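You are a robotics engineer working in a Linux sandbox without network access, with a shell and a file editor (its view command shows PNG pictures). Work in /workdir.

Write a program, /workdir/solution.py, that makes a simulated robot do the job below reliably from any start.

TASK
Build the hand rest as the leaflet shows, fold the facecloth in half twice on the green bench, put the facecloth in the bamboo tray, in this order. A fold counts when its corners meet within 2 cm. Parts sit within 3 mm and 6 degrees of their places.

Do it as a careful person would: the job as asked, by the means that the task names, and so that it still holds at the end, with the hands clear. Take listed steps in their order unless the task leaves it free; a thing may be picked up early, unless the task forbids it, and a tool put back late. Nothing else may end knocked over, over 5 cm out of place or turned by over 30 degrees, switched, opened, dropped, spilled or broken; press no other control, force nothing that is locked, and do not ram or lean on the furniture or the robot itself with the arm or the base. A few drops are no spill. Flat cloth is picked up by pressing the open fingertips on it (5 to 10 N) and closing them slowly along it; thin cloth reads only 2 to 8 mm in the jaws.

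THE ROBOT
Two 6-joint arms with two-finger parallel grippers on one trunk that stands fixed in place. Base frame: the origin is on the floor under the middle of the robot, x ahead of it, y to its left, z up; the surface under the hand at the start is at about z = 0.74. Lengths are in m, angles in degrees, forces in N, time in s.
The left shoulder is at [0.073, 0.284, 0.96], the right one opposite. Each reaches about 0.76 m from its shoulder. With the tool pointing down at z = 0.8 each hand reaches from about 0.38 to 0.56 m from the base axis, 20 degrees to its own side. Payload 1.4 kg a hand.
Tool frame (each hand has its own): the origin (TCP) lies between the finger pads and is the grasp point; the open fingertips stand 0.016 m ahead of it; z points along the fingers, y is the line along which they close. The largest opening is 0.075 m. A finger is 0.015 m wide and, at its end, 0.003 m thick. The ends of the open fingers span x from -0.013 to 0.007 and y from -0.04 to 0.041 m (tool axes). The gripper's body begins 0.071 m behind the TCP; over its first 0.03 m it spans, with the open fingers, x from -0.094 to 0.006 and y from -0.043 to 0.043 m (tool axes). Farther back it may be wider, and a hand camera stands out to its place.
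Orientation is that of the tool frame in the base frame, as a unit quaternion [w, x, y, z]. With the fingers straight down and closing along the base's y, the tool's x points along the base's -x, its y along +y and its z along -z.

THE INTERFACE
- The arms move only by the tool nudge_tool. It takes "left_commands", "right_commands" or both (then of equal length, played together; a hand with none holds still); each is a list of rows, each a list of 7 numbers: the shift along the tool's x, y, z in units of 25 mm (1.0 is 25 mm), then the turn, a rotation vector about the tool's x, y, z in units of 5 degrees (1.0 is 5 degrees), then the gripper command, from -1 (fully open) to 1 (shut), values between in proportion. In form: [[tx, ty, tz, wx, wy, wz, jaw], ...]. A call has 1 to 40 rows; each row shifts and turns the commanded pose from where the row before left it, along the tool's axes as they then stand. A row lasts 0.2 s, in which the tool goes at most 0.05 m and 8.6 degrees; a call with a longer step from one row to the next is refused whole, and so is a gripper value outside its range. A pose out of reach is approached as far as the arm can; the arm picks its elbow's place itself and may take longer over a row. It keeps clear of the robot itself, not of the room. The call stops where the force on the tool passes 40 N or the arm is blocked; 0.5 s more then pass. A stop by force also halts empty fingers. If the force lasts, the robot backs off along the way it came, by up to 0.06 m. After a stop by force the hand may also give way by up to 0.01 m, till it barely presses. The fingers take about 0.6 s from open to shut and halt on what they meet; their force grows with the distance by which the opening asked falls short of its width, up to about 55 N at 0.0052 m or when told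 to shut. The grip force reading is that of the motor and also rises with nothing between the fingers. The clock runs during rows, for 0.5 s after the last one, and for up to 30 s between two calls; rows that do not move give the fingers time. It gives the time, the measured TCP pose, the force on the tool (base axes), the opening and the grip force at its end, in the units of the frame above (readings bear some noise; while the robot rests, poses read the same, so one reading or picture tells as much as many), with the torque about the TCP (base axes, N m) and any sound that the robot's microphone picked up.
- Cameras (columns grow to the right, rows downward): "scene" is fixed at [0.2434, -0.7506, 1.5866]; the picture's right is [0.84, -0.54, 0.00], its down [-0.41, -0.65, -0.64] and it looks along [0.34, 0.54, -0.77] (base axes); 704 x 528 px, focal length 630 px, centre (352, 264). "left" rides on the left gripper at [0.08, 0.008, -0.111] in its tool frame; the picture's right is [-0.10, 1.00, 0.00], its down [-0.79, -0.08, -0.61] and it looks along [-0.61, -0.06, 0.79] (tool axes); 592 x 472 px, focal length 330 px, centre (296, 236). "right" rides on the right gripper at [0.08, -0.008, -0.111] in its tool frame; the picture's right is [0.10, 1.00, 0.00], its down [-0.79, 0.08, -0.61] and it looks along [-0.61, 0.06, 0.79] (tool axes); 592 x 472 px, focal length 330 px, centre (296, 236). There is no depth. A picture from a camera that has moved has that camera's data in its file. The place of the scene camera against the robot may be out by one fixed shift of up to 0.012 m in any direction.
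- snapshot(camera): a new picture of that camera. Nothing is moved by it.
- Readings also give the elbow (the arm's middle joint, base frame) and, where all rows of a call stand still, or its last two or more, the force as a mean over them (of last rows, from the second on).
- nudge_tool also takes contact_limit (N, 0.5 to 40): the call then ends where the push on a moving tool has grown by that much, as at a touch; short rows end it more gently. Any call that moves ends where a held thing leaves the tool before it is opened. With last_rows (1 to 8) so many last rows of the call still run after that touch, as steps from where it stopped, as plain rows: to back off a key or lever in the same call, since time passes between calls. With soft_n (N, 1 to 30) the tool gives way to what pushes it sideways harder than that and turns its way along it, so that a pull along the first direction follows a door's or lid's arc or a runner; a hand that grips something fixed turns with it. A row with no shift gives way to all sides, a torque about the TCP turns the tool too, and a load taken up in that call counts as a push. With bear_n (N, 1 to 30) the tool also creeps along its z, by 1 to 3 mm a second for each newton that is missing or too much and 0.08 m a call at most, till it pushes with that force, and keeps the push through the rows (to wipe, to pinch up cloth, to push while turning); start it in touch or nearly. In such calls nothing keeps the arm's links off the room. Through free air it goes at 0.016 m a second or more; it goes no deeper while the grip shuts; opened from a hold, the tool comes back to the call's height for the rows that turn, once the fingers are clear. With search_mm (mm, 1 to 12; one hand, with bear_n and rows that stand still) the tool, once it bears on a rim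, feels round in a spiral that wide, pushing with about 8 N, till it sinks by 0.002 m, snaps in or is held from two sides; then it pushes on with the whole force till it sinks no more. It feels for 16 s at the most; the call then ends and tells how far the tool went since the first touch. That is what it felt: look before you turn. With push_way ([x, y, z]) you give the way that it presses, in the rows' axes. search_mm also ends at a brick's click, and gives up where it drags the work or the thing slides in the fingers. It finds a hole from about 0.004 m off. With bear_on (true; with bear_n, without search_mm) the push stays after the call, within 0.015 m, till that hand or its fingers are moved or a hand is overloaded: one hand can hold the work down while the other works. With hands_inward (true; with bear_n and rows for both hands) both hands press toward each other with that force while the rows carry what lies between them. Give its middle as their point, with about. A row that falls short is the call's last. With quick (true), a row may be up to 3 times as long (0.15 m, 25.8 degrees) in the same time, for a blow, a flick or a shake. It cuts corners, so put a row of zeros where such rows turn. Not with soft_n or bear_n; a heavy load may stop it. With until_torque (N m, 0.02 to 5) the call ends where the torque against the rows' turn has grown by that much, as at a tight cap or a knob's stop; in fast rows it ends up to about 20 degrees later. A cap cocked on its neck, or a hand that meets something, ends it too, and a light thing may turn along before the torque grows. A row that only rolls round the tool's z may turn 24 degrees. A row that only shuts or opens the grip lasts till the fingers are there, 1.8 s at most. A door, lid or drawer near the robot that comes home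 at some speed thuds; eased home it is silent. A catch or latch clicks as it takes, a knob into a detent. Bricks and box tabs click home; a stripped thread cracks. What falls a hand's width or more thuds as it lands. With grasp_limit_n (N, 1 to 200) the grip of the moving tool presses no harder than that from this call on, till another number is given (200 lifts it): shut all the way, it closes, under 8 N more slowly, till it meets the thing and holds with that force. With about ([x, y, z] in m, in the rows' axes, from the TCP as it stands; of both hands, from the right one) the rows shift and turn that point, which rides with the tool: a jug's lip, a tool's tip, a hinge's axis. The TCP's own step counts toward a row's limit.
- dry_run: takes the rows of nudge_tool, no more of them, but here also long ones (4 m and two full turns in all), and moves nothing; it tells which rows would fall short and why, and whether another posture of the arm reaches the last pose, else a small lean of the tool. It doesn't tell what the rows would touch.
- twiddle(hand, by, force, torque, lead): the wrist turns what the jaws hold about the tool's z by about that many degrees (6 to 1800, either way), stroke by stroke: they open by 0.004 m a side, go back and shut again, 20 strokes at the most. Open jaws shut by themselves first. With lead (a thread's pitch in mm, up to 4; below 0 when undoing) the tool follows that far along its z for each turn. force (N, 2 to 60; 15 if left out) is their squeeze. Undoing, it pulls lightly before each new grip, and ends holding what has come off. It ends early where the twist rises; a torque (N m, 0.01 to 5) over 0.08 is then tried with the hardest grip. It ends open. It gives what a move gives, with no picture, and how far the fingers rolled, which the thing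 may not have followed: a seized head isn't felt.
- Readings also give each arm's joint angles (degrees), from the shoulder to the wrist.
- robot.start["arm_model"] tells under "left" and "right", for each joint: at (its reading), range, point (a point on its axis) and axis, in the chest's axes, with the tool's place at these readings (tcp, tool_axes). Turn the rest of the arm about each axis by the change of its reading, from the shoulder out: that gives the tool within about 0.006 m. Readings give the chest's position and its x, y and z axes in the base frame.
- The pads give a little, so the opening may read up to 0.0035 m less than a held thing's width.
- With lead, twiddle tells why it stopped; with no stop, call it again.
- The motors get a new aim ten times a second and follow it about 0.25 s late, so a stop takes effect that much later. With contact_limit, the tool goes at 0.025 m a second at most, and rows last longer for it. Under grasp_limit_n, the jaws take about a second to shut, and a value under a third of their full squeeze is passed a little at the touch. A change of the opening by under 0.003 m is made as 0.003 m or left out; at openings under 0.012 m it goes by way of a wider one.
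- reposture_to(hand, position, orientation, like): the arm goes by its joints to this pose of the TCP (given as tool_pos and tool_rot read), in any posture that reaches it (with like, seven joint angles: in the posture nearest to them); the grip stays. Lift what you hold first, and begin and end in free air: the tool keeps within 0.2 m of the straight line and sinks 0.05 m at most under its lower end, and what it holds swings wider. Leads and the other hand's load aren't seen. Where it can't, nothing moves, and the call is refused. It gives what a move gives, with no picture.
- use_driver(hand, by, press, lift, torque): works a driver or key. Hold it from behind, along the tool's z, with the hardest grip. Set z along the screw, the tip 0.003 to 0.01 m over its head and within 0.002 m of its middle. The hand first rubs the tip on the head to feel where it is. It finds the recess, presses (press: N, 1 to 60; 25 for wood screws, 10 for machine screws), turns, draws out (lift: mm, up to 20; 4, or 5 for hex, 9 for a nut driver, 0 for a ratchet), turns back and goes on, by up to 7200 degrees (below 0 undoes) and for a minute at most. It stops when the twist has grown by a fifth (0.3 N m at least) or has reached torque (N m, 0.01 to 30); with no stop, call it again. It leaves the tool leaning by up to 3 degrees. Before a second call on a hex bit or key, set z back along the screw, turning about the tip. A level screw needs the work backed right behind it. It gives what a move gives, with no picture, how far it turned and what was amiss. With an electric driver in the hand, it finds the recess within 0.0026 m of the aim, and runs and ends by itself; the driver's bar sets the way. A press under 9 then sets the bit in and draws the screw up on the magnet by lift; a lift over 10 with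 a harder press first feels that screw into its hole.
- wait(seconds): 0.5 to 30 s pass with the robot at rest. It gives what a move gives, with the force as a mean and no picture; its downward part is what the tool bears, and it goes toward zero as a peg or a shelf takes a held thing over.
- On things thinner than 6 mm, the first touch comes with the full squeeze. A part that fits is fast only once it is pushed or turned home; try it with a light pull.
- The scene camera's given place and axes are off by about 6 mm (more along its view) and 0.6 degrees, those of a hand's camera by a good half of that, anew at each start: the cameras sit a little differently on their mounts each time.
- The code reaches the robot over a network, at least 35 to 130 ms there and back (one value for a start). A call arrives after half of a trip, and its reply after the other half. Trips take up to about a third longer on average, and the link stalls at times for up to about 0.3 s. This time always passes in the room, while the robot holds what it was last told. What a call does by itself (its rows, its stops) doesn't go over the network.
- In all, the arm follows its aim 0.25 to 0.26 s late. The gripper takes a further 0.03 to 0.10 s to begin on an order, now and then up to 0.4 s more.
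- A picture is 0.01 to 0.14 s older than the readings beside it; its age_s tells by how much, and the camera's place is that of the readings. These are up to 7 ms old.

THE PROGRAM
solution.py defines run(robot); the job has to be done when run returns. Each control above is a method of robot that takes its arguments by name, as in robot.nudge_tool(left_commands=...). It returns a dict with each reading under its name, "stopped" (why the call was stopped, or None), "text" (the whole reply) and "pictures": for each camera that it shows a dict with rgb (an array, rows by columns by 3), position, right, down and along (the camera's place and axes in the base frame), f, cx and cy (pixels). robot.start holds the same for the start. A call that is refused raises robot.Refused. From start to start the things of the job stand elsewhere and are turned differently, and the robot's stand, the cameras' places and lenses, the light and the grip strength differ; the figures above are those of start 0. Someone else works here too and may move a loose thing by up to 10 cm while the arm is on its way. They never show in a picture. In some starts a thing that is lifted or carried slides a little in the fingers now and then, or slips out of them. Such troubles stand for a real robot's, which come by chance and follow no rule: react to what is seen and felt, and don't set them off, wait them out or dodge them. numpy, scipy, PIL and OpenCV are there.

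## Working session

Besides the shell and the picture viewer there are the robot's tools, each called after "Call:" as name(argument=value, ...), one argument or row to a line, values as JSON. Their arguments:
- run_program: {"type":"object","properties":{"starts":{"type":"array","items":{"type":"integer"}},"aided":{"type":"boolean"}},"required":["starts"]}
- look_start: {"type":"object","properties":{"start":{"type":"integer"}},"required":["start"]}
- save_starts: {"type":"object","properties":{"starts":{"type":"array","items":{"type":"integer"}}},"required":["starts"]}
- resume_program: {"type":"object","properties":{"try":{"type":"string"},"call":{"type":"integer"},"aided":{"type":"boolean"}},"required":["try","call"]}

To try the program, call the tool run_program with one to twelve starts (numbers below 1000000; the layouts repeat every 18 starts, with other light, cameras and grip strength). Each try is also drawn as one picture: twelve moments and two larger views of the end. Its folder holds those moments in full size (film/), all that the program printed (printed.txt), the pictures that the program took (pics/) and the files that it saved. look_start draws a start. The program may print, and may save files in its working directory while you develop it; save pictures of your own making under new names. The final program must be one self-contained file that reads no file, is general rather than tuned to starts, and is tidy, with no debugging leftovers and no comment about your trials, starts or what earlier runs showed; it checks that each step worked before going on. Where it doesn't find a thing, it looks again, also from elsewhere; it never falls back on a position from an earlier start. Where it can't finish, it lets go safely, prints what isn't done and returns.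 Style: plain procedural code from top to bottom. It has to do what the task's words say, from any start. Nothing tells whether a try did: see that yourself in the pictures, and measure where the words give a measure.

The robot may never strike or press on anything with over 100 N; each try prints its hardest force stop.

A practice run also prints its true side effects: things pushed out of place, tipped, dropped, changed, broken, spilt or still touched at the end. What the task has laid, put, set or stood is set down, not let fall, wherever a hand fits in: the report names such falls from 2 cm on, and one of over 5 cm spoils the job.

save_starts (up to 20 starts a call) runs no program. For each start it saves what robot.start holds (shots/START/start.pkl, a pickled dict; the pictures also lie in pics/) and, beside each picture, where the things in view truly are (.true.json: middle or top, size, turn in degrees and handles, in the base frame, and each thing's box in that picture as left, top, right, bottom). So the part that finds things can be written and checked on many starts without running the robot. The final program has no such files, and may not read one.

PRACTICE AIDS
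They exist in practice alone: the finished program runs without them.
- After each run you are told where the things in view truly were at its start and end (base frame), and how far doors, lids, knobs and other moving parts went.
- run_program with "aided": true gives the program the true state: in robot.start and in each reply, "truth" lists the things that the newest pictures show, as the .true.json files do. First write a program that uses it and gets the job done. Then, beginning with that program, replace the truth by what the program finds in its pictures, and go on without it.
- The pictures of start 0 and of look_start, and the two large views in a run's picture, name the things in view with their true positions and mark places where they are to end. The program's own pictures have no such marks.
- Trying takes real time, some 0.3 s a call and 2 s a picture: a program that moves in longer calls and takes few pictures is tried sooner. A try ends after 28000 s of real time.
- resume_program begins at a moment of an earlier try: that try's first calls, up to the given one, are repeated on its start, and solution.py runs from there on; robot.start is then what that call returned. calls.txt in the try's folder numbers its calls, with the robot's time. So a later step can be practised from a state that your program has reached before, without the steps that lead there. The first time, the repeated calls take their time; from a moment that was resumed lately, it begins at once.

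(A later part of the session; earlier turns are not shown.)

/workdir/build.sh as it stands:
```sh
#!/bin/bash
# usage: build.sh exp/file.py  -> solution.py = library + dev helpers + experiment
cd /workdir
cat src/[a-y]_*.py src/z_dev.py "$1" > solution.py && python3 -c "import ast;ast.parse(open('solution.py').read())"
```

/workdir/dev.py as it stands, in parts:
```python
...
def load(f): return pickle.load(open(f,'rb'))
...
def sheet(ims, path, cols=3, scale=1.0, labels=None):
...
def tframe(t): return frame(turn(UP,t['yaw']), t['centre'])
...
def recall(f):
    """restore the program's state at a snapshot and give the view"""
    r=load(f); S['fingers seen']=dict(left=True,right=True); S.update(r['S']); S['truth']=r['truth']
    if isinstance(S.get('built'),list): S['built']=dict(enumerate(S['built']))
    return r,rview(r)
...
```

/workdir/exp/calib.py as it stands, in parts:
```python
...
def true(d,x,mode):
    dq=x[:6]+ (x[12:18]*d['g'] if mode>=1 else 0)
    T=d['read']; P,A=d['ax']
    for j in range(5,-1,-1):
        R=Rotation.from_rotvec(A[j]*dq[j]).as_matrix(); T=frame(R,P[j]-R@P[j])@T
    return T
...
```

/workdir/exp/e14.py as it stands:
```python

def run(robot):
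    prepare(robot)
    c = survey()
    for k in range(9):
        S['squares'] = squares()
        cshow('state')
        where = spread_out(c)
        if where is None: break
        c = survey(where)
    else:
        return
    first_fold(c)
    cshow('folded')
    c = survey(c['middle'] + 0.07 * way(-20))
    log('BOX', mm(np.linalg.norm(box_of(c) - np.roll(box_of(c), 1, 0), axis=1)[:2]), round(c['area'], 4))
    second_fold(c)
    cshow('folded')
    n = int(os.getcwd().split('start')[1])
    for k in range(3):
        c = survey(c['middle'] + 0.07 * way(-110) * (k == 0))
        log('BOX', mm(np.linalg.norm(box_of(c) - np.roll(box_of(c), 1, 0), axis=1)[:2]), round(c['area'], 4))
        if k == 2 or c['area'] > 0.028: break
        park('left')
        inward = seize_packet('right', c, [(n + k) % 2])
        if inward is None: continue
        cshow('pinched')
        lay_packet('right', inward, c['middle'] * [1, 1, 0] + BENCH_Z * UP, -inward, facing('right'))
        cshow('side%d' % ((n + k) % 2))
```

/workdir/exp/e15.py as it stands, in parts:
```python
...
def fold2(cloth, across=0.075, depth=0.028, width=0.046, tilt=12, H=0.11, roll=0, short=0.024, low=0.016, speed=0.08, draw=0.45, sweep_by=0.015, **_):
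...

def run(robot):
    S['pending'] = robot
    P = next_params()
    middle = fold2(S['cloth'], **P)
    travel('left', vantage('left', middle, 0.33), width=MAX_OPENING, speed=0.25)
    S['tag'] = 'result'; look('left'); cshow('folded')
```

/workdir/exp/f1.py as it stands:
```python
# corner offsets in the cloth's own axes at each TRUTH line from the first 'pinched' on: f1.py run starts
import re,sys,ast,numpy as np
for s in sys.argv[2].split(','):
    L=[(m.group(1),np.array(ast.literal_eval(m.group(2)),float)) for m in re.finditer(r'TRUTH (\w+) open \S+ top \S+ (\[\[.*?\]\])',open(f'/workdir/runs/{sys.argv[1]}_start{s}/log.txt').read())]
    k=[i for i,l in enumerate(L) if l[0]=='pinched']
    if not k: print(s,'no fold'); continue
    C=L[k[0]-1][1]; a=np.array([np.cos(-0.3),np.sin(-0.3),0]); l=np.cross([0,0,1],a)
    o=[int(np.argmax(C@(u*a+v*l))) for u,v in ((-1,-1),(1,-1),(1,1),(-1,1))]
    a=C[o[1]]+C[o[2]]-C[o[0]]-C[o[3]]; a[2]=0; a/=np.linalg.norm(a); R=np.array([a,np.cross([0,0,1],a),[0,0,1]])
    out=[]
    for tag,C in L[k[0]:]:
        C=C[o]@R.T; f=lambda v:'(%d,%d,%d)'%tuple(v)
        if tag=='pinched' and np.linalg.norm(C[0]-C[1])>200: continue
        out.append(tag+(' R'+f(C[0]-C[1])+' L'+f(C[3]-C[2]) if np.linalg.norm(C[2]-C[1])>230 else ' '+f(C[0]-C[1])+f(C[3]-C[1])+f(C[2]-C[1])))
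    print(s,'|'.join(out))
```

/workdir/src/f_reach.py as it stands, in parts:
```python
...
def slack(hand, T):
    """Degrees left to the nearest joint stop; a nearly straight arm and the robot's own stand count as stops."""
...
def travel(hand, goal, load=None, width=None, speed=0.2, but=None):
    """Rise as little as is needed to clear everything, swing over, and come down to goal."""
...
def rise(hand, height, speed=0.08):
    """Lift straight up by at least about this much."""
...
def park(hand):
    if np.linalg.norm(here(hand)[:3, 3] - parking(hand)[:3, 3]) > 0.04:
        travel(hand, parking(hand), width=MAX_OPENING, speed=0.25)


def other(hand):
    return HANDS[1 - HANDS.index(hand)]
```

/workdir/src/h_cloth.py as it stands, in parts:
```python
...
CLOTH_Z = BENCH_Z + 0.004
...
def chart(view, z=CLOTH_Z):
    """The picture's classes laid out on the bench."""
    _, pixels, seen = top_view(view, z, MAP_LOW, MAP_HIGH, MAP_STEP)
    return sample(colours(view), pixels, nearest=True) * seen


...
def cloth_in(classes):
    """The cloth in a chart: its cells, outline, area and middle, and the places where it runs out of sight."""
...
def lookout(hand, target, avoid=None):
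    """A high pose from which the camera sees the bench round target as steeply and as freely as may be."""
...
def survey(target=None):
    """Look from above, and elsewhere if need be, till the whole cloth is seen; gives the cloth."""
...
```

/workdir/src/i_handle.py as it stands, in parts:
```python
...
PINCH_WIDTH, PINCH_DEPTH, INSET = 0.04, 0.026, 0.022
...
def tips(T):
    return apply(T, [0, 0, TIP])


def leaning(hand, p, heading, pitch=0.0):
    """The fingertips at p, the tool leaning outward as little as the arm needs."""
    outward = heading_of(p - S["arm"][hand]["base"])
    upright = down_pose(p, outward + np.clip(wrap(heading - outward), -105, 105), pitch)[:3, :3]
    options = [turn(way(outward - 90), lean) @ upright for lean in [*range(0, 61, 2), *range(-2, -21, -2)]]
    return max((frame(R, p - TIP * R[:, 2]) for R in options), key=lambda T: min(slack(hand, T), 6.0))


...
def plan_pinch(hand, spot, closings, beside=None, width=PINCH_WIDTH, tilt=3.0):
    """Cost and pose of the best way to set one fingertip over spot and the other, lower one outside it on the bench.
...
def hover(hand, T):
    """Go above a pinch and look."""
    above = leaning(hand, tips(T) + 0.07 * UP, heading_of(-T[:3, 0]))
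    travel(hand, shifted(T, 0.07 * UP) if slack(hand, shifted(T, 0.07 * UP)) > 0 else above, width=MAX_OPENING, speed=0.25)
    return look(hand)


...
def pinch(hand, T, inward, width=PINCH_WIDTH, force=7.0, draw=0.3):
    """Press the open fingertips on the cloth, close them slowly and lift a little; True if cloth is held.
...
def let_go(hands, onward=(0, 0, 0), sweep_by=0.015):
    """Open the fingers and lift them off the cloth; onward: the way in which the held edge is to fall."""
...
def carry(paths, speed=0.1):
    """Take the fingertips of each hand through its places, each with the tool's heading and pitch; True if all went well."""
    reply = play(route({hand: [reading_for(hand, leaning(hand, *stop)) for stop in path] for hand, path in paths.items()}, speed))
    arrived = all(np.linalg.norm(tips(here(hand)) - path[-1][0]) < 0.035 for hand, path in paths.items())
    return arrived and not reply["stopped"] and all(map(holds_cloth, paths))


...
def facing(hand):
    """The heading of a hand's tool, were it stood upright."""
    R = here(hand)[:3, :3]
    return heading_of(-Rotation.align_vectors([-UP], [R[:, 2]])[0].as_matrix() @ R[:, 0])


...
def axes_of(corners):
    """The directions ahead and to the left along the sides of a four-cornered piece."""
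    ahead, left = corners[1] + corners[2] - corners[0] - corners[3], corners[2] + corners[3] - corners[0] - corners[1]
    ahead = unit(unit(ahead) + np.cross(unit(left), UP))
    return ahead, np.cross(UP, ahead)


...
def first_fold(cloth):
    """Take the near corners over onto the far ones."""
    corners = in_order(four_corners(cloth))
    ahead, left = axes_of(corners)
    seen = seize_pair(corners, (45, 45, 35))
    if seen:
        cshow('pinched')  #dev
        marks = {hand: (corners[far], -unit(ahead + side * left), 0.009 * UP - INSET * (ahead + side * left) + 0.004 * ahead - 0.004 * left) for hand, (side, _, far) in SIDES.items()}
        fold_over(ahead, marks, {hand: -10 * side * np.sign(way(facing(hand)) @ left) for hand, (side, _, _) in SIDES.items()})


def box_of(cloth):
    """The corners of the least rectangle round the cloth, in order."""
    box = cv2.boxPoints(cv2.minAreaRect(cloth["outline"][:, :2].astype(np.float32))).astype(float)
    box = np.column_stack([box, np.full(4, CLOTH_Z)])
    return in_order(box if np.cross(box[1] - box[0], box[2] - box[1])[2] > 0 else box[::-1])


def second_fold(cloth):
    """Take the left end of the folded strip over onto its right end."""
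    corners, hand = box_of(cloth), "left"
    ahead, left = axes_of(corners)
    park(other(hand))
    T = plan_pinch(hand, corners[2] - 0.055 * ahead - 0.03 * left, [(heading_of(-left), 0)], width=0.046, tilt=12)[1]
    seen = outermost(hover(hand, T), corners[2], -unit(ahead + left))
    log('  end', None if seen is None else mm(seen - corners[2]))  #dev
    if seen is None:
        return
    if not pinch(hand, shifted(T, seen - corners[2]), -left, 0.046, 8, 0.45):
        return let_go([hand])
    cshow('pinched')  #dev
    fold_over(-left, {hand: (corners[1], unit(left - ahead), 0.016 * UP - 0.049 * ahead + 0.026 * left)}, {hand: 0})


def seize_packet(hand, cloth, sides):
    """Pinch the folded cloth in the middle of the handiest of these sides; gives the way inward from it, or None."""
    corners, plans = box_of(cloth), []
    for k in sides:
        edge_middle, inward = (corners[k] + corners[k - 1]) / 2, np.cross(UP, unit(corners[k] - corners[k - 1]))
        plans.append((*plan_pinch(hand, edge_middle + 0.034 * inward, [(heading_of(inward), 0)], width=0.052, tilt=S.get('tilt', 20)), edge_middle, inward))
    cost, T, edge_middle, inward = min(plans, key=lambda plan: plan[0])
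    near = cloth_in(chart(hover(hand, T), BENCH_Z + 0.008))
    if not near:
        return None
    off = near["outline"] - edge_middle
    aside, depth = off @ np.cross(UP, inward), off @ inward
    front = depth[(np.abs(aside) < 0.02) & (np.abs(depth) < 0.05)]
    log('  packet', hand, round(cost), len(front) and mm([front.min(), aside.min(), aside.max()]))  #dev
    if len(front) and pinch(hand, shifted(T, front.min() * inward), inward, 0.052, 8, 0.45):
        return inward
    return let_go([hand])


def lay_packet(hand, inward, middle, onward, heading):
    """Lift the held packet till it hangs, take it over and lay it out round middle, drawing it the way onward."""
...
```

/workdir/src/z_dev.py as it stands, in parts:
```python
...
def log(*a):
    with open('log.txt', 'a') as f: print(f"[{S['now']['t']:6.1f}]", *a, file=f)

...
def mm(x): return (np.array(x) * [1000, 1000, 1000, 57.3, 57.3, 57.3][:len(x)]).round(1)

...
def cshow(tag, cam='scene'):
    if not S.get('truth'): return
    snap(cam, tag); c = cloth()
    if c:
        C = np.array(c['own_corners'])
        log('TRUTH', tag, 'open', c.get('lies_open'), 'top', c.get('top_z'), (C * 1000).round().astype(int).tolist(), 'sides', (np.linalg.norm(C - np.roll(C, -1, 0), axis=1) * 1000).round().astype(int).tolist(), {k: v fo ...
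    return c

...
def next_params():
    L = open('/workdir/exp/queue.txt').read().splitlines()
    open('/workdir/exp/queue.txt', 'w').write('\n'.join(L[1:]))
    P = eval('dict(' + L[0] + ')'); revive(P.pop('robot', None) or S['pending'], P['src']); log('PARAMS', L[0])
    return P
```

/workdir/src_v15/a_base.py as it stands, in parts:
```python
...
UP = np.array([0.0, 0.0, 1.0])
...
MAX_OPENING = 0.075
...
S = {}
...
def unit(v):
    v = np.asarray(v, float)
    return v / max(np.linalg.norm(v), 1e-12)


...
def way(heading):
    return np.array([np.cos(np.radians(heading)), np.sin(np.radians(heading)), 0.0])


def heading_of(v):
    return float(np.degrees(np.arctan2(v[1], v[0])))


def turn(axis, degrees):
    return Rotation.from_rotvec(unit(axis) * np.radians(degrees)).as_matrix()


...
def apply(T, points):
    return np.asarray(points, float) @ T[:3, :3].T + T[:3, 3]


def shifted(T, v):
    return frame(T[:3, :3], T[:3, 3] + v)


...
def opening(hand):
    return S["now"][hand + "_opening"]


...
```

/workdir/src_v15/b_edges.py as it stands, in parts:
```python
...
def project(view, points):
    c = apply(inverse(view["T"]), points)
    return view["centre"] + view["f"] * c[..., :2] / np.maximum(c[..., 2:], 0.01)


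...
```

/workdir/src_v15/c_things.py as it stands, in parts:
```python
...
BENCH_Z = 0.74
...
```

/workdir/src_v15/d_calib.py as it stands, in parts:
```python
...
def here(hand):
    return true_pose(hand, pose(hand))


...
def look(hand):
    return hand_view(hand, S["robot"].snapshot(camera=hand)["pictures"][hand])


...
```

Call:
resume_program(
  try="019_start3",
  call=172,
  aided=true,
)

```text
start 3: the program ran to its end; ended at 377 s after 23 calls; force stops 0; side effects: none; picture: runs/023_start3/film.png
truly, at the start (base frame, m): walnut bridge middle [0.46, -0.278, 0.756], turned 173.0 degrees; brass leg middle [0.528, -0.144, 0.782], turned -8.0 degrees; brass leg middle [0.439, -0.132, 0.782], turned -8.0 degrees; wrist cushion middle [0.526, -0.209, 0.759], turned 170.0 degrees; wrist cushion middle [0.413, -0.194, 0.759], turned 174.0 degrees; facecloth middle [0.455, 0.152, 0.756], its own corners [[0.399, 0.205, 0.743], [0.347, 0.086, 0.753], [0.584, 0.103, 0.743], [0.496, 0.302, 0.746]], 45% lying open; green bench top [0.527, -0.003, 0.74], turned -90.0 degrees; bamboo tray top [0.467, -0.222, 0.747], turned 172.0 degrees; bamboo tray middle [0.463, -0.252, 0.751], turned 172.0 degrees
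truly, at the end (base frame, m): walnut bridge middle [0.46, -0.278, 0.756], turned 173.0 degrees; brass leg middle [0.528, -0.144, 0.782], turned -8.0 degrees; brass leg middle [0.439, -0.132, 0.782], turned -8.0 degrees; wrist cushion middle [0.526, -0.209, 0.759], turned 170.0 degrees; wrist cushion middle [0.413, -0.194, 0.759], turned 174.0 degrees; facecloth middle [0.489, 0.025, 0.755], its own corners [[0.531, -0.067, 0.752], [0.535, -0.056, 0.748], [0.538, -0.063, 0.743], [0.519, -0.037, 0.783]], 27% lying open; green bench top [0.527, -0.003, 0.74], turned -90.0 degrees; bamboo tray middle [0.463, -0.252, 0.751], turned 172.0 degrees; hand rest leaflet middle [0.73, -0.192, 0.873], turned -91.0 degrees
```

```bash
cd /workdir; rm -f pics/a.png; python3 exp/r1.py 20 23
```

```text
20 '3' | folded (-4,7,5)(-4,-1,10)(-8,22,23) xy 24 3d 33 | ['0.0067'] ['[ 0.2  -0.07]'] [] 
21 '3', H=0.075 | folded (-5,4,6)(-3,8,11)(-25,21,31) xy 33 3d 45 | ['0.0036'] ['[ 0.17 -0.07]'] [] 
22 '3', roll=35 | folded (-4,5,5)(-5,0,11)(-22,14,22) xy 26 3d 34 | ['0.0038'] ['[0.39 0.41]'] [] 
23 '3', H=0.14 | folded (-4,5,5)(-5,-5,9)(-25,19,40) xy 32 3d 51 | ['0.0036'] ['[ 0.17 -0.07]'] [] 
```

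View /workdir/pics/a.png

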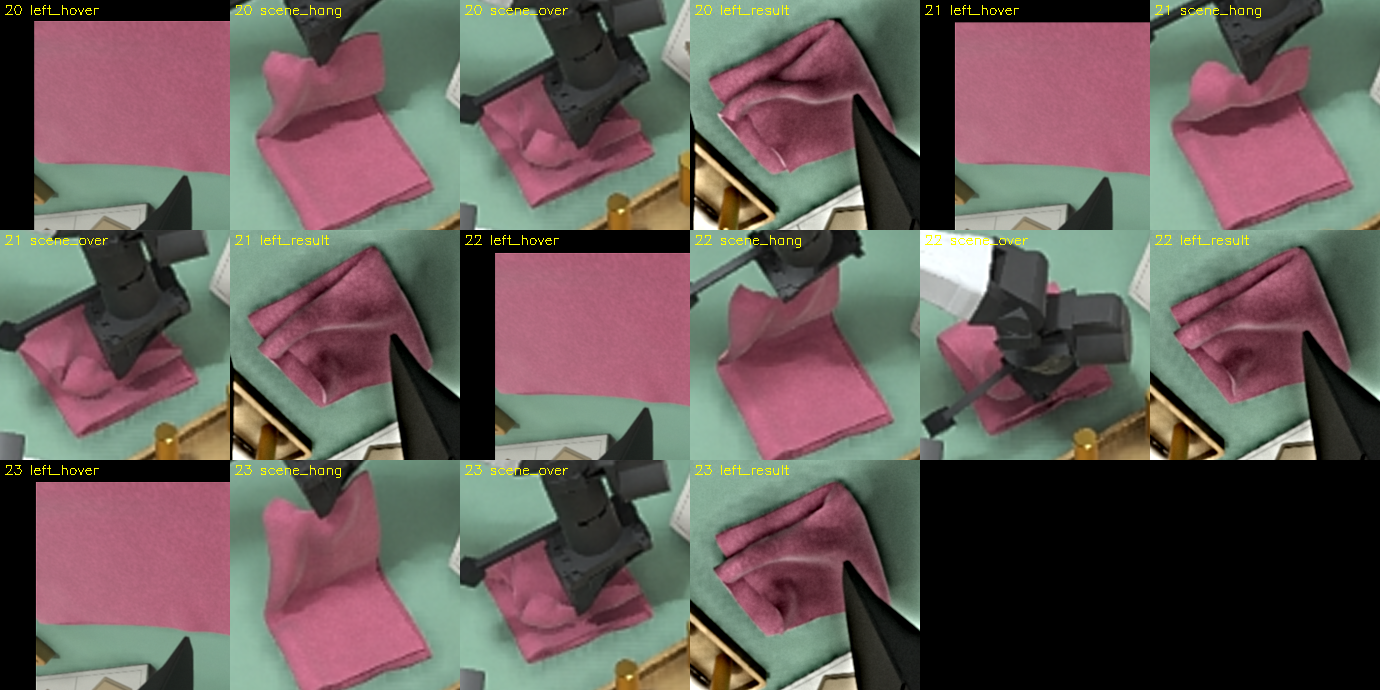

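```bash
cd /workdir; cat > exp/v11.py <<'EOF'
# enhanced top views of the survey after the nth 'folded': v11.py runs_starts nth cols
exec(open('/workdir/dev.py').read())
ims=[];labels=[]; n=int(os.environ.get('N',270))
for d in sys.argv[1].split(','):
  fs=sorted(glob.glob('/workdir/runs/%s_start%s/snap_*'%tuple(d.split(':'))))
  for nth in map(int,sys.argv[2].split(',')):
    k=[i for i,f in enumerate(fs) if os.environ.get('AFTER','scene_folded') in f]
    if len(k)<=nth: continue
    k=k[nth]
    while k+1<len(fs) and 'survey' in fs[k+1]: k+=1
    if 'survey' not in fs[k]: continue
    r,v=recall(fs[k]); c=cloth_in(chart(v)); m=c['middle']; half=0.11 if c['area']<0.033 else 0.17
    g=np.stack(np.meshgrid(np.linspace(half,-half,n),np.linspace(half,-half,n),indexing='ij'),-1)@turn(UP,-20)[:2,:2].T+m[:2]
    u=project(v,np.concatenate([g,np.full((n,n,1),CLOTH_Z+0.006)],-1).reshape(-1,3)).reshape(n,n,2).astype(np.float32)
    im=cv2.remap(v['rgb'],u[...,0],u[...,1],cv2.INTER_CUBIC)
    y=im.astype(np.float32).mean(2); im=np.clip(im+2.0*(y-cv2.GaussianBlur(y,(0,0),8))[...,None],0,255).astype(np.uint8)
    ims.append(im); labels.append(d)
sheet(ims,'/workdir/pics/a.png',int(sys.argv[3]),1.0,labels)
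EOF
ls -d runs/018*; rm -f pics/a.png; python3 exp/v11.py 019:3,019:4,019:6,019:11,019:13,$(ls -d runs/018* | sed 's/runs.018_start/018:/' | paste -sd,) 1 5
```

```text
runs/018_start1
runs/018_start10
runs/018_start3
runs/018_start4
runs/018_start6
```

View /workdir/pics/a.png

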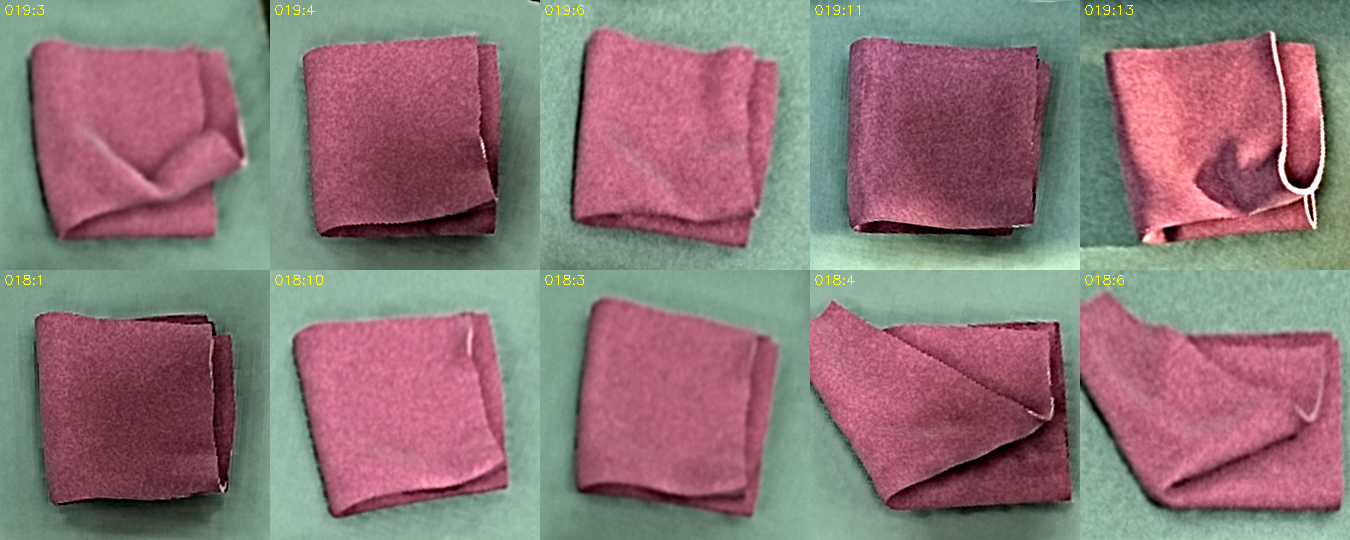

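```bash
cd /workdir; cat exp/lay.py | head -30; python3 - <<'EOF'
exec(open('/workdir/dev.py').read())
for s in range(18):
    ts=[t for f in glob.glob(f'/workdir/shots/{s}/pics/*.true.json') for t in (lambda j: j if isinstance(j,list) else j.get('things',[]))(json.load(open(f)))]
    t=[t for t in ts if t['name']=='bamboo tray' and 'centre' in t][:1]
    if not t: print(s,'?'); continue
    T=tframe(t[0]); C=apply(T,[[x*.1175,y*.143,0] for x in(-1,1) for y in (-1,1)])
    w=apply(T,[0,-0.031,0]); b=apply(T,[0,0.11,0])
    print(s,'yaw',round(t[0]['yaw']),'well',w[:2].round(2),'rest',b[:2].round(2),'ymax %.2f xmin %.2f'%(C[:,1].max(),C[:,0].min()),'rR %.2f rL %.2f'%(np.hypot(w[0]-.06,w[1]+.3),np.hypot(w[0]-.06,w[1]-.3)))
for z in (0.745,0.8,0.86,0.9):
    print(z,[(r,round(np.degrees(np.arccos(-leaning('right',np.array([.06,-.3,z])+r*way(55),55)[2,2]))),round(slack('right',leaning('right',np.array([.06,-.3,z])+r*way(55),55)))) for r in (.55,.6,.64,.67,.7,.73)])
EOF
```

```text
exec(open('/workdir/dev.py').read())
def layout(s):
    if os.path.exists(f'/workdir/exp/layout{s}.pkl'): return load(f'/workdir/exp/layout{s}.pkl')
    out={}
    for d in glob.glob('/workdir/runs/*_start*'):
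        if int(d.split('start')[1])%18==s:
            for f in sorted(glob.glob(d+'/snap_*'))[:14]:
                for t in load(f).get('truth') or []:
                    if t['name']!='facecloth': out.setdefault(t['name']+(' top' if 'top' in t and 'centre' not in t else ''),t)
    for f in glob.glob(f'/workdir/shots/{s}/pics/*.true.json')+glob.glob(f'/workdir/shots/{s}/*.true.json'):
        j=json.load(open(f)); j=j if isinstance(j,list) else j.get('things',j)
        for t in j:
            key=t['name']+(' top' if 'top' in t and 'centre' not in t else '')
            out[key]=t
    pickle.dump(out,open(f'/workdir/exp/layout{s}.pkl','wb'))
    return out
def rect(c,yaw,size): return apply(frame(turn(UP,yaw),c),[[a*size[0]/2,b*size[1]/2,0] for a,b in ((1,1),(-1,1),(-1,-1),(1,-1))])
def px(p): p=np.asarray(p); return np.round(np.stack([(0.75-p[...,1])*280,(1.0-p[...,0])*280],-1)).astype(np.int32)
def plan_picture(L):
    im=np.full((290,390,3),40,np.uint8)
    b=L['green bench top']; cv2.fillConvexPoly(im,px(rect(b['top'],b['yaw'],(0.847,0.695))),(60,150,90))
    t=L['bamboo tray']; cv2.fillConvexPoly(im,px(rect(t['centre'],t['yaw'],TRAY_SIZE)),(200,160,80))
    cv2.fillConvexPoly(im,px(rect(apply(tframe(t),[0,0.1105,0]),t['yaw'],SIZE['bridge'])),(90,50,30))
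    if 'hand rest leaflet' in L:
        l=L['hand rest leaflet']; cv2.fillConvexPoly(im,px(rect(l['centre'],l['yaw'],l['size'])),(240,240,240))
    if 'facecloth' in L: cv2.fillConvexPoly(im,px(np.array(L['facecloth']['corners'])),(255,80,160))
    for y in (0.3,-0.3):
        cv2.circle(im,tuple(px([0.06,y]).tolist()),6,(0,0,0),-1)
        for r in (0.47,0.6): cv2.circle(im,tuple(px([0.06,y]).tolist()),int(r*280),(0,0,200),1)
    return im
0 yaw 154 well [ 0.47 -0.37] rest [ 0.41 -0.49] ymax -0.22 xmin 0.29 rR 0.42 rL 0.78
1 yaw 21 well [ 0.44 -0.21] rest [ 0.39 -0.08] ymax -0.01 xmin 0.27 rR 0.39 rL 0.64
2 yaw 86 well [ 0.52 -0.27] rest [ 0.38 -0.26] ymax -0.14 xmin 0.34 rR 0.46 rL 0.73
3 yaw 172 well [ 0.47 -0.22] rest [ 0.45 -0.36] ymax -0.09 xmin 0.33 rR 0.41 rL 0.66
4 yaw 7 well [ 0.36 -0.26] rest [ 0.34 -0.12] ymax -0.07 xmin 0.22 rR 0.30 rL 0.63
5 yaw -26 well [ 0.4  -0.27] rest [ 0.47 -0.15] ymax -0.07 xmin 0.25 rR 0.34 rL 0.67
6 yaw 72 well [ 0.44 -0.45] rest [ 0.31 -0.4 ] ymax -0.28 xmin 0.24 rR 0.41 rL 0.84
7 yaw -133 well [ 0.36 -0.22] rest [ 0.46 -0.32] ymax -0.06 xmin 0.20 rR 0.31 rL 0.61
8 yaw -97 well [ 0.36 -0.18] rest [ 0.5 -0.2] ymax -0.05 xmin 0.24 rR 0.33 rL 0.57
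9 yaw -163 well [ 0.41 -0.28] rest [ 0.45 -0.42] ymax -0.14 xmin 0.26 rR 0.35 rL 0.68
10 yaw 165 well [ 0.45 -0.19] rest [ 0.41 -0.33] ymax -0.05 xmin 0.29 rR 0.40 rL 0.63
11 yaw 68 well [ 0.36 -0.26] rest [ 0.23 -0.21] ymax -0.09 xmin 0.15 rR 0.30 rL 0.64
12 ?
13 yaw -76 well [ 0.31 -0.43] rest [ 0.45 -0.39] ymax -0.27 xmin 0.18 rR 0.29 rL 0.77
14 yaw 174 well [ 0.5  -0.18] rest [ 0.49 -0.32] ymax -0.05 xmin 0.37 rR 0.46 rL 0.65
15 yaw -152 well [ 0.32 -0.27] rest [ 0.38 -0.4 ] ymax -0.12 xmin 0.16 rR 0.26 rL 0.63
16 yaw -1 well [ 0.49 -0.34] rest [ 0.49 -0.2 ] ymax -0.16 xmin 0.37 rR 0.43 rL 0.77
17 yaw -46 well [0.49 0.08] rest [0.59 0.17] ymax 0.28 xmin 0.33 rR 0.57 rL 0.48
0.745 [(0.55, 18, 14), (0.6, 28, 9), (0.64, 38, 11), (0.67, 46, 12), (0.7, 54, 9), (0.73, 60, -4)]
0.8 [(0.55, 18, 6), (0.6, 30, 11), (0.64, 38, 7), (0.67, 46, 10), (0.7, 54, 9), (0.73, 60, -2)]
0.86 [(0.55, 22, 9), (0.6, 32, 7), (0.64, 42, 12), (0.67, 48, 8), (0.7, 56, 10), (0.73, 60, -6)]
0.9 [(0.55, 26, 13), (0.6, 36, 12), (0.64, 44, 10), (0.67, 50, 7), (0.7, 58, 9), (0.73, 60, -13)]
```

```bash
cd /workdir; python3 - <<'EOF'
s=open('exp/e15.py').read()
s=s[:s.index('def run(robot)')]+'''
def result(middle, tag='folded'):
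    T = lookout('left', middle)
    travel('left', T, width=MAX_OPENING, speed=0.25)
    S['tag'] = 'result'; S['cloth'] = cloth_in(chart(look('left'), BENCH_Z + 0.012)); cshow(tag)
    b = box_of(S['cloth']); log('NOTE', mm(np.linalg.norm(b - np.roll(b, 1, 0), axis=1)[:2]).round())
    return S['cloth']

def run(robot):
    S['pending'] = robot
    P = next_params()
    c = result(fold2(S['cloth'], **P))
    for hand, side, tilt, flip in P.get('lifts', []):
        S['tilt'] = tilt
        park(other(hand))
        inward = seize_packet(hand, c, [side])
        if inward is None: continue
        lay_packet(hand, inward, c['middle'] * [1, 1, 0] + BENCH_Z * UP, flip * inward, facing(hand))
        park('right')
        c = result(c['middle'])
'''
open('exp/e16.py','w').write(s)
EOF
cat > exp/queue.txt <<'EOF'
src='019_start3', across=0.06, H=0.09, lifts=[('left',3,20,-1),('left',3,20,-1)]
src='019_start3', across=0.04, H=0.09, lifts=[('left',3,40,-1),('left',3,40,-1)]
EOF
./build.sh exp/e16.py
```

```text
(no output)
```

Call:
resume_program(
  try="019_start3",
  call=172,
  aided=true,
)

```text
start 3: the program ran to its end; ended at 453 s after 61 calls; force stops 0; side effects: none; picture: runs/024_start3/film.png
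truly, at the start (base frame, m): walnut bridge middle [0.46, -0.278, 0.756], turned 173.0 degrees; brass leg middle [0.528, -0.144, 0.782], turned -8.0 degrees; brass leg middle [0.439, -0.132, 0.782], turned -8.0 degrees; wrist cushion middle [0.526, -0.209, 0.759], turned 170.0 degrees; wrist cushion middle [0.413, -0.194, 0.759], turned 174.0 degrees; facecloth middle [0.455, 0.152, 0.756], its own corners [[0.399, 0.205, 0.743], [0.347, 0.086, 0.753], [0.584, 0.103, 0.743], [0.496, 0.302, 0.746]], 45% lying open; green bench top [0.527, -0.003, 0.74], turned -90.0 degrees; bamboo tray top [0.467, -0.222, 0.747], turned 172.0 degrees; bamboo tray middle [0.463, -0.252, 0.751], turned 172.0 degrees
truly, at the end (base frame, m): walnut bridge middle [0.46, -0.278, 0.756], turned 173.0 degrees; brass leg middle [0.528, -0.144, 0.782], turned -8.0 degrees; brass leg middle [0.439, -0.132, 0.782], turned -8.0 degrees; wrist cushion middle [0.526, -0.209, 0.759], turned 170.0 degrees; wrist cushion middle [0.413, -0.194, 0.759], turned 174.0 degrees; facecloth middle [0.494, 0.019, 0.754], its own corners [[0.533, -0.07, 0.751], [0.551, -0.063, 0.743], [0.576, -0.044, 0.743], [0.539, -0.045, 0.766]], 27% lying open; green bench top [0.527, -0.003, 0.74], turned -90.0 degrees; bamboo tray top [0.467, -0.222, 0.747], turned 172.0 degrees; bamboo tray middle [0.463, -0.252, 0.751], turned 172.0 degrees
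```

Call:
resume_program(
  try="019_start3",
  call=172,
  aided=true,
)

```text
start 3: the program ran to its end; ended at 457 s after 60 calls; force stops 1, the hardest at 40 N; side effects: none; picture: runs/025_start3/film.png
truly, at the start (base frame, m): walnut bridge middle [0.46, -0.278, 0.756], turned 173.0 degrees; brass leg middle [0.528, -0.144, 0.782], turned -8.0 degrees; brass leg middle [0.439, -0.132, 0.782], turned -8.0 degrees; wrist cushion middle [0.526, -0.209, 0.759], turned 170.0 degrees; wrist cushion middle [0.413, -0.194, 0.759], turned 174.0 degrees; facecloth middle [0.455, 0.152, 0.756], its own corners [[0.399, 0.205, 0.743], [0.347, 0.086, 0.753], [0.584, 0.103, 0.743], [0.496, 0.302, 0.746]], 45% lying open; green bench top [0.527, -0.003, 0.74], turned -90.0 degrees; bamboo tray top [0.467, -0.222, 0.747], turned 172.0 degrees; bamboo tray middle [0.463, -0.252, 0.751], turned 172.0 degrees
truly, at the end (base frame, m): walnut bridge middle [0.46, -0.278, 0.756], turned 173.0 degrees; brass leg middle [0.528, -0.144, 0.782], turned -8.0 degrees; brass leg middle [0.439, -0.132, 0.782], turned -8.0 degrees; wrist cushion middle [0.526, -0.209, 0.759], turned 170.0 degrees; wrist cushion middle [0.413, -0.194, 0.759], turned 174.0 degrees; facecloth middle [0.496, 0.0, 0.755], its own corners [[0.541, -0.089, 0.752], [0.547, -0.087, 0.745], [0.568, -0.066, 0.743], [0.557, -0.067, 0.758]], 27% lying open; green bench top [0.527, -0.003, 0.74], turned -90.0 degrees; bamboo tray top [0.467, -0.222, 0.747], turned 172.0 degrees; bamboo tray middle [0.463, -0.252, 0.751], turned 172.0 degrees
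```

```bash
cd /workdir; rm -f pics/a.png; PAT='hang|result' python3 exp/r1.py 24 25
```

```text
24 '3', across=0.06, H=0.09, lifts=[('left',3,20,-1),('left',3,20,-1)] | folded (4,-8,-6)(-6,-8,4)(-1,14,17) xy 23 3d 32 | folded (14,46,0)(-4,-4,4)(-5,13,22) xy 54 3d 54 | folded (18,25,0)(-15,-12,8)(-16,13,23) xy 50 3d 50 | ['0.006', '0.0077', '0.0074'] ['[ 0.23 -0.09]'] ['[158. 169.]', '[157. 162.]', '[165. 155.]'] 
25 '3', across=0.04, H=0.09, lifts=[('left',3,40,-1),('left',3,40,-1)] | folded (-3,7,6)(-8,2,11)(-9,32,32) xy 34 3d 46 | folded (-19,-47,0)(-19,-53,5)(-14,-32,14) xy 56 3d 56 | folded (-13,-26,2)(-18,-29,9)(-10,-4,15) xy 35 3d 36 | ['0.0036', '0.0074', '0.006'] ['[ 0.3 -0.1]'] ['[160. 164.]', '[156. 155.]', '[162. 154.]'] ['stopped in row 5 (left hand): the force on the tool passed its limit at 40 N (the readings']
```

View /workdir/pics/a.png

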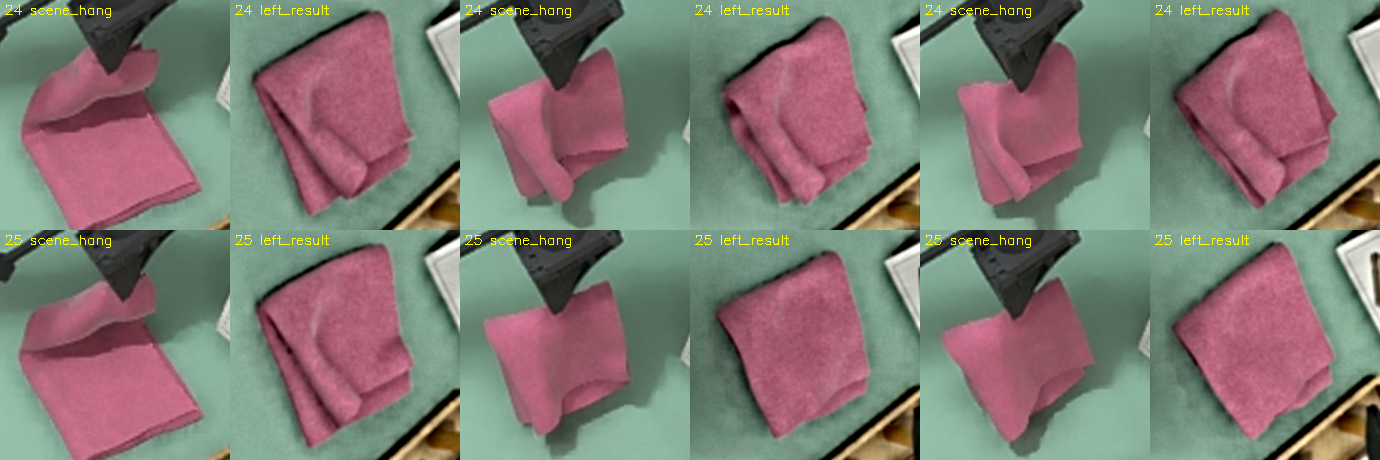

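```bash
cd /workdir; python3 exp/f1.py 018 1,10,3,4,6 | cut -c1-260; rm -f pics/a.png; N=270 python3 exp/v11.py 019:3,019:4,019:6,019:11,019:13,018:1,018:10,018:3,018:4,018:6 0 5; grep -E "TRUTH (hang|folded)|laid|lifted" runs/025_start3/log.txt | cut -c1-170
```

```text
1 over R(-26,0,18) L(-20,1,0)|folded R(-8,-4,6) L(-6,-4,3)|pinched R(-7,-2,6) L(-4,-6,3)|over (-7,-2,6)(-21,-3,33)(-19,6,25)|folded (-7,-2,6)(-23,-14,9)(-15,0,17)
10 over R(-24,-2,21) L(-24,0,7)|folded R(-3,-2,7) L(-6,-2,3)|pinched R(-2,-2,7) L(-1,-4,5)|over (-2,-3,7)(-9,5,41)(-18,14,35)|folded (-2,-2,6)(-8,-11,10)(-13,5,17)
3 over R(-20,9,21) L(-24,0,5)|folded R(-1,2,6) L(-4,-1,4)|pinched R(-1,2,6) L(-4,-3,7)|over (-1,2,6)(-13,7,31)(-9,16,23)|folded (-1,2,6)(-9,-3,10)(-5,15,16)
4 over R(-23,5,20) L(-25,-3,33)|folded R(-2,5,6) L(-15,-2,23)|pinched R(-2,5,6) L(-14,-3,25)|over (-2,5,6)(-13,14,13)(42,184,0)|folded (-2,5,6)(-11,14,12)(43,184,0)
6 over R(-14,-4,6) L(-35,-8,18)|folded R(-10,-7,3) L(-15,-13,9)|pinched R(-9,-6,4) L(-18,-10,10)|over (-7,-5,3)(-21,16,23)(36,188,-5)|folded (-7,-5,3)(-20,8,12)(37,188,-5)
[ 364.4] TRUTH hang open 0.31 top 0.864 [[571, 54, 864], [544, -52, 750], [545, -60, 743], [564, 85, 838]] sides [158, 11, 174, 41] 
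[ 378.8] TRUTH folded open 0.28 top 0.786 [[531, -72, 754], [537, -69, 749], [538, -77, 743], [539, -43, 775]] sides [8, 10, 47, 37] 
[ 404.6]   lifted 0.007
[ 404.6] TRUTH hang open 0.11 top 0.927 [[557, 16, 776], [567, 27, 774], [575, 49, 765], [542, -5, 810]] sides [15, 25, 78, 43] 
[ 410.6]   laid 0.0067
[ 418.9] TRUTH folded open 0.26 top 0.779 [[530, -79, 748], [531, -74, 743], [564, -34, 743], [540, -61, 757]] sides [7, 52, 39, 22] 
[ 442.3]   lifted 0.0053
[ 442.3] TRUTH hang open 0.12 top 0.928 [[556, 21, 765], [564, 31, 766], [577, 62, 774], [558, 2, 804]] sides [13, 35, 70, 43] 
[ 448.1]   laid 0.0048
[ 456.7] TRUTH folded open 0.27 top 0.778 [[541, -89, 752], [547, -87, 745], [568, -66, 743], [557, -67, 758]] sides [9, 30, 19, 28] 
```

View /workdir/pics/a.png

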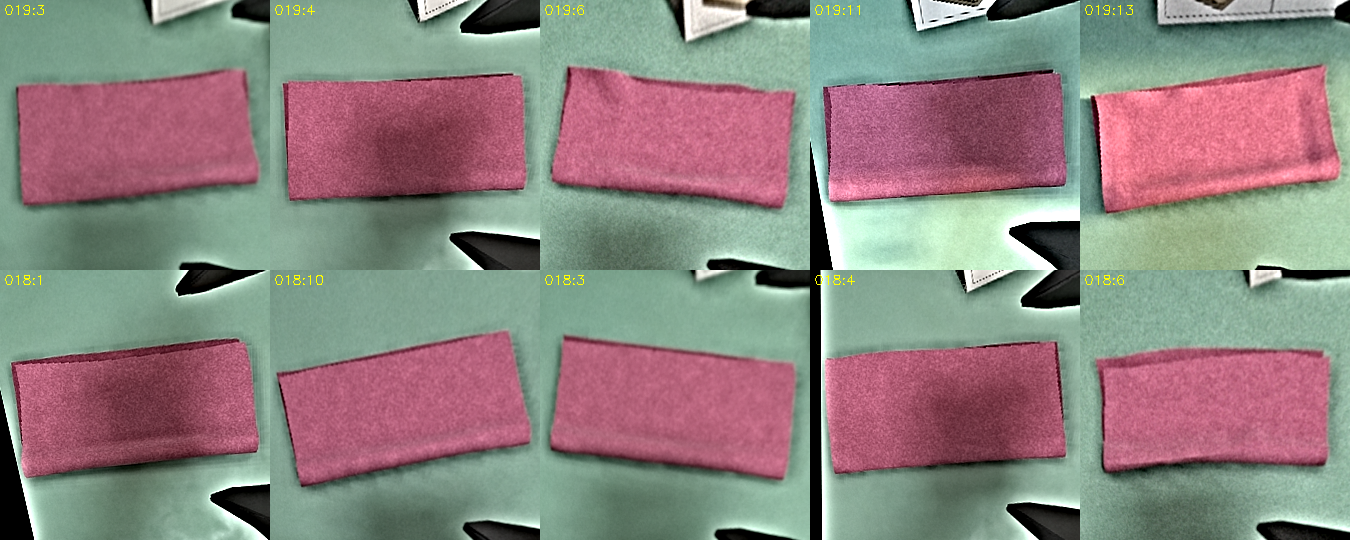

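```bash
cd /workdir; grep -E "end |mark|miss" runs/019_start11/log.txt runs/019_start4/log.txt | cut -c1-150; python3 - <<'EOF'
s=open('src/i_handle.py').read()
s=s.replace("0.009 * UP - INSET * (ahead + side * left) + 0.004 * ahead - 0.004 * left)","0.009 * UP - (INSET - 0.006) * ahead - (side * (INSET - 0.003) + 0.006) * left)")
s=s.replace("corners[2] - 0.055 * ahead - 0.03 * left","corners[2] - 0.065 * ahead - 0.028 * left")
s=s.replace("0.016 * UP - 0.049 * ahead + 0.026 * left","0.016 * UP - 0.061 * ahead + 0.023 * left")
old=s[s.index("def seize_packet"):]
new='''def seize_packet(hand, cloth, tilt, depth=0.034, width=0.052):
    """Pinch all layers of the folded cloth at its open right side; gives the way inward from it, or None."""
    corners = box_of(cloth)
    ahead, left = axes_of(corners)
    spot = corners[1] - 0.07 * ahead
    cost, T = plan_pinch(hand, spot + depth * left, [(heading_of(left), 0)], width=width, tilt=tilt)
    near = cloth_in(chart(hover(hand, T), BENCH_Z + 0.006))
    if not near:
        return None
    off = near["outline"] - spot
    aside, deep = off @ ahead, off @ left
    front = deep[(np.abs(aside) < 0.02) & (np.abs(deep) < 0.05)]
    log('  packet', hand, round(cost), len(front) and mm([front.min(), aside.min(), aside.max()]))  #dev
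    if len(front) and pinch(hand, shifted(T, front.min() * left), left, width, 8, 0.45):
        return left
    return let_go([hand])


def lay_packet(hand, inward, middle, onward, heading):
    """Lift the held packet till it hangs, take it over and lay it out round middle, drawing it the way onward."""
    start, base = tips(here(hand)), S["arm"][hand]["base"]
    top = start + 0.03 * inward
    top = top - max(0, np.linalg.norm((top - base)[:2]) - 0.5) * unit((top - base) * [1, 1, 0]) + 0.165 * UP
    path = [(start + (top - start) * [s, s, s], facing(hand)) for s in (0.25, 0.5, 0.75, 1.0)]
    ok = carry({hand: path}, 0.08)
    log('  lifted', opening(hand)); cshow('hang')  #dev
    ok = carry({hand: [(middle + s * onward + z * UP, heading) for s, z in ((-0.095, 0.155), (-0.075, 0.125), (-0.045, 0.095), (-0.01, 0.06), (0.025, 0.03), (0.047, 0.012))]}, 0.07)
    log('  laid', opening(hand))  #dev
    let_go([hand], onward, 0.005)
'''
s=s.replace(old,new)
open('src/i_handle.py','w').write(s)
s=open('exp/e14.py').read()
s=s[:s.index("    n = int(os")]+'''    n = int(os.getcwd().split('start')[1])
    for k in range(4):
        c = survey(c['middle'] + 0.07 * way(-110) * (k == 0))
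        log('BOX', mm(np.linalg.norm(box_of(c) - np.roll(box_of(c), 1, 0), axis=1)[:2]), round(c['area'], 4))
        if k == 3 or c['area'] > 0.029: break
        park('left')
        tilt, depth, width = [(20, 0.034, 0.052), (30, 0.034, 0.056), (40, 0.030, 0.058)][(n + k) % 3]
        inward = seize_packet('right', c, tilt, depth, width)
        if inward is None: continue
        cshow('pinched')
        rise('right', 0.025); S['tag'] = 'peek'; look('right'); log('  peek', opening('right'))
        lay_packet('right', inward, c['middle'] * [1, 1, 0] + BENCH_Z * UP, -inward, facing('right'))
        cshow('tilt%d' % tilt)
'''
open('exp/e17.py','w').write(s)
EOF
./build.sh exp/e17.py
```

```text
runs/019_start11/log.txt:[  33.7]   cut short: ['joint 4 at its end (1 is at the shoulder']
runs/019_start11/log.txt:[ 225.6]   mark left [-7.5  2.5] 0.0024
runs/019_start11/log.txt:[ 225.6]   mark right [-7.5  5. ] 0.0024
runs/019_start11/log.txt:[ 231.1]   miss [([-0.5, 0.2, 1.2], 0.0024), ([0.2, -0.9, -0.4], 0.0024)]
runs/019_start11/log.txt:[ 252.0]   end [-4.6 -0.3  0. ]
runs/019_start11/log.txt:[ 269.5]   mark left [-3.7 16.3] 0.005
runs/019_start11/log.txt:[ 274.9]   miss [([-0.5, -0.4, -1.5], 0.005)]
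runs/019_start4/log.txt:[ 290.6]   mark left [ 0.  -2.5] 0.0025
runs/019_start4/log.txt:[ 290.6]   mark right [-12.5   0. ] 0.0025
runs/019_start4/log.txt:[ 296.5]   miss [([-0.2, 1.0, 0.0], 0.0025), ([-1.7, -2.6, 0.2], 0.0025)]
runs/019_start4/log.txt:[ 317.5]   end [-4.2  1.6  0. ]
runs/019_start4/log.txt:[ 336.6]   mark left [ 0.4 16.7] 0.0056
runs/019_start4/log.txt:[ 341.9]   miss [([-0.7, 1.3, -1.4], 0.0056)]
```

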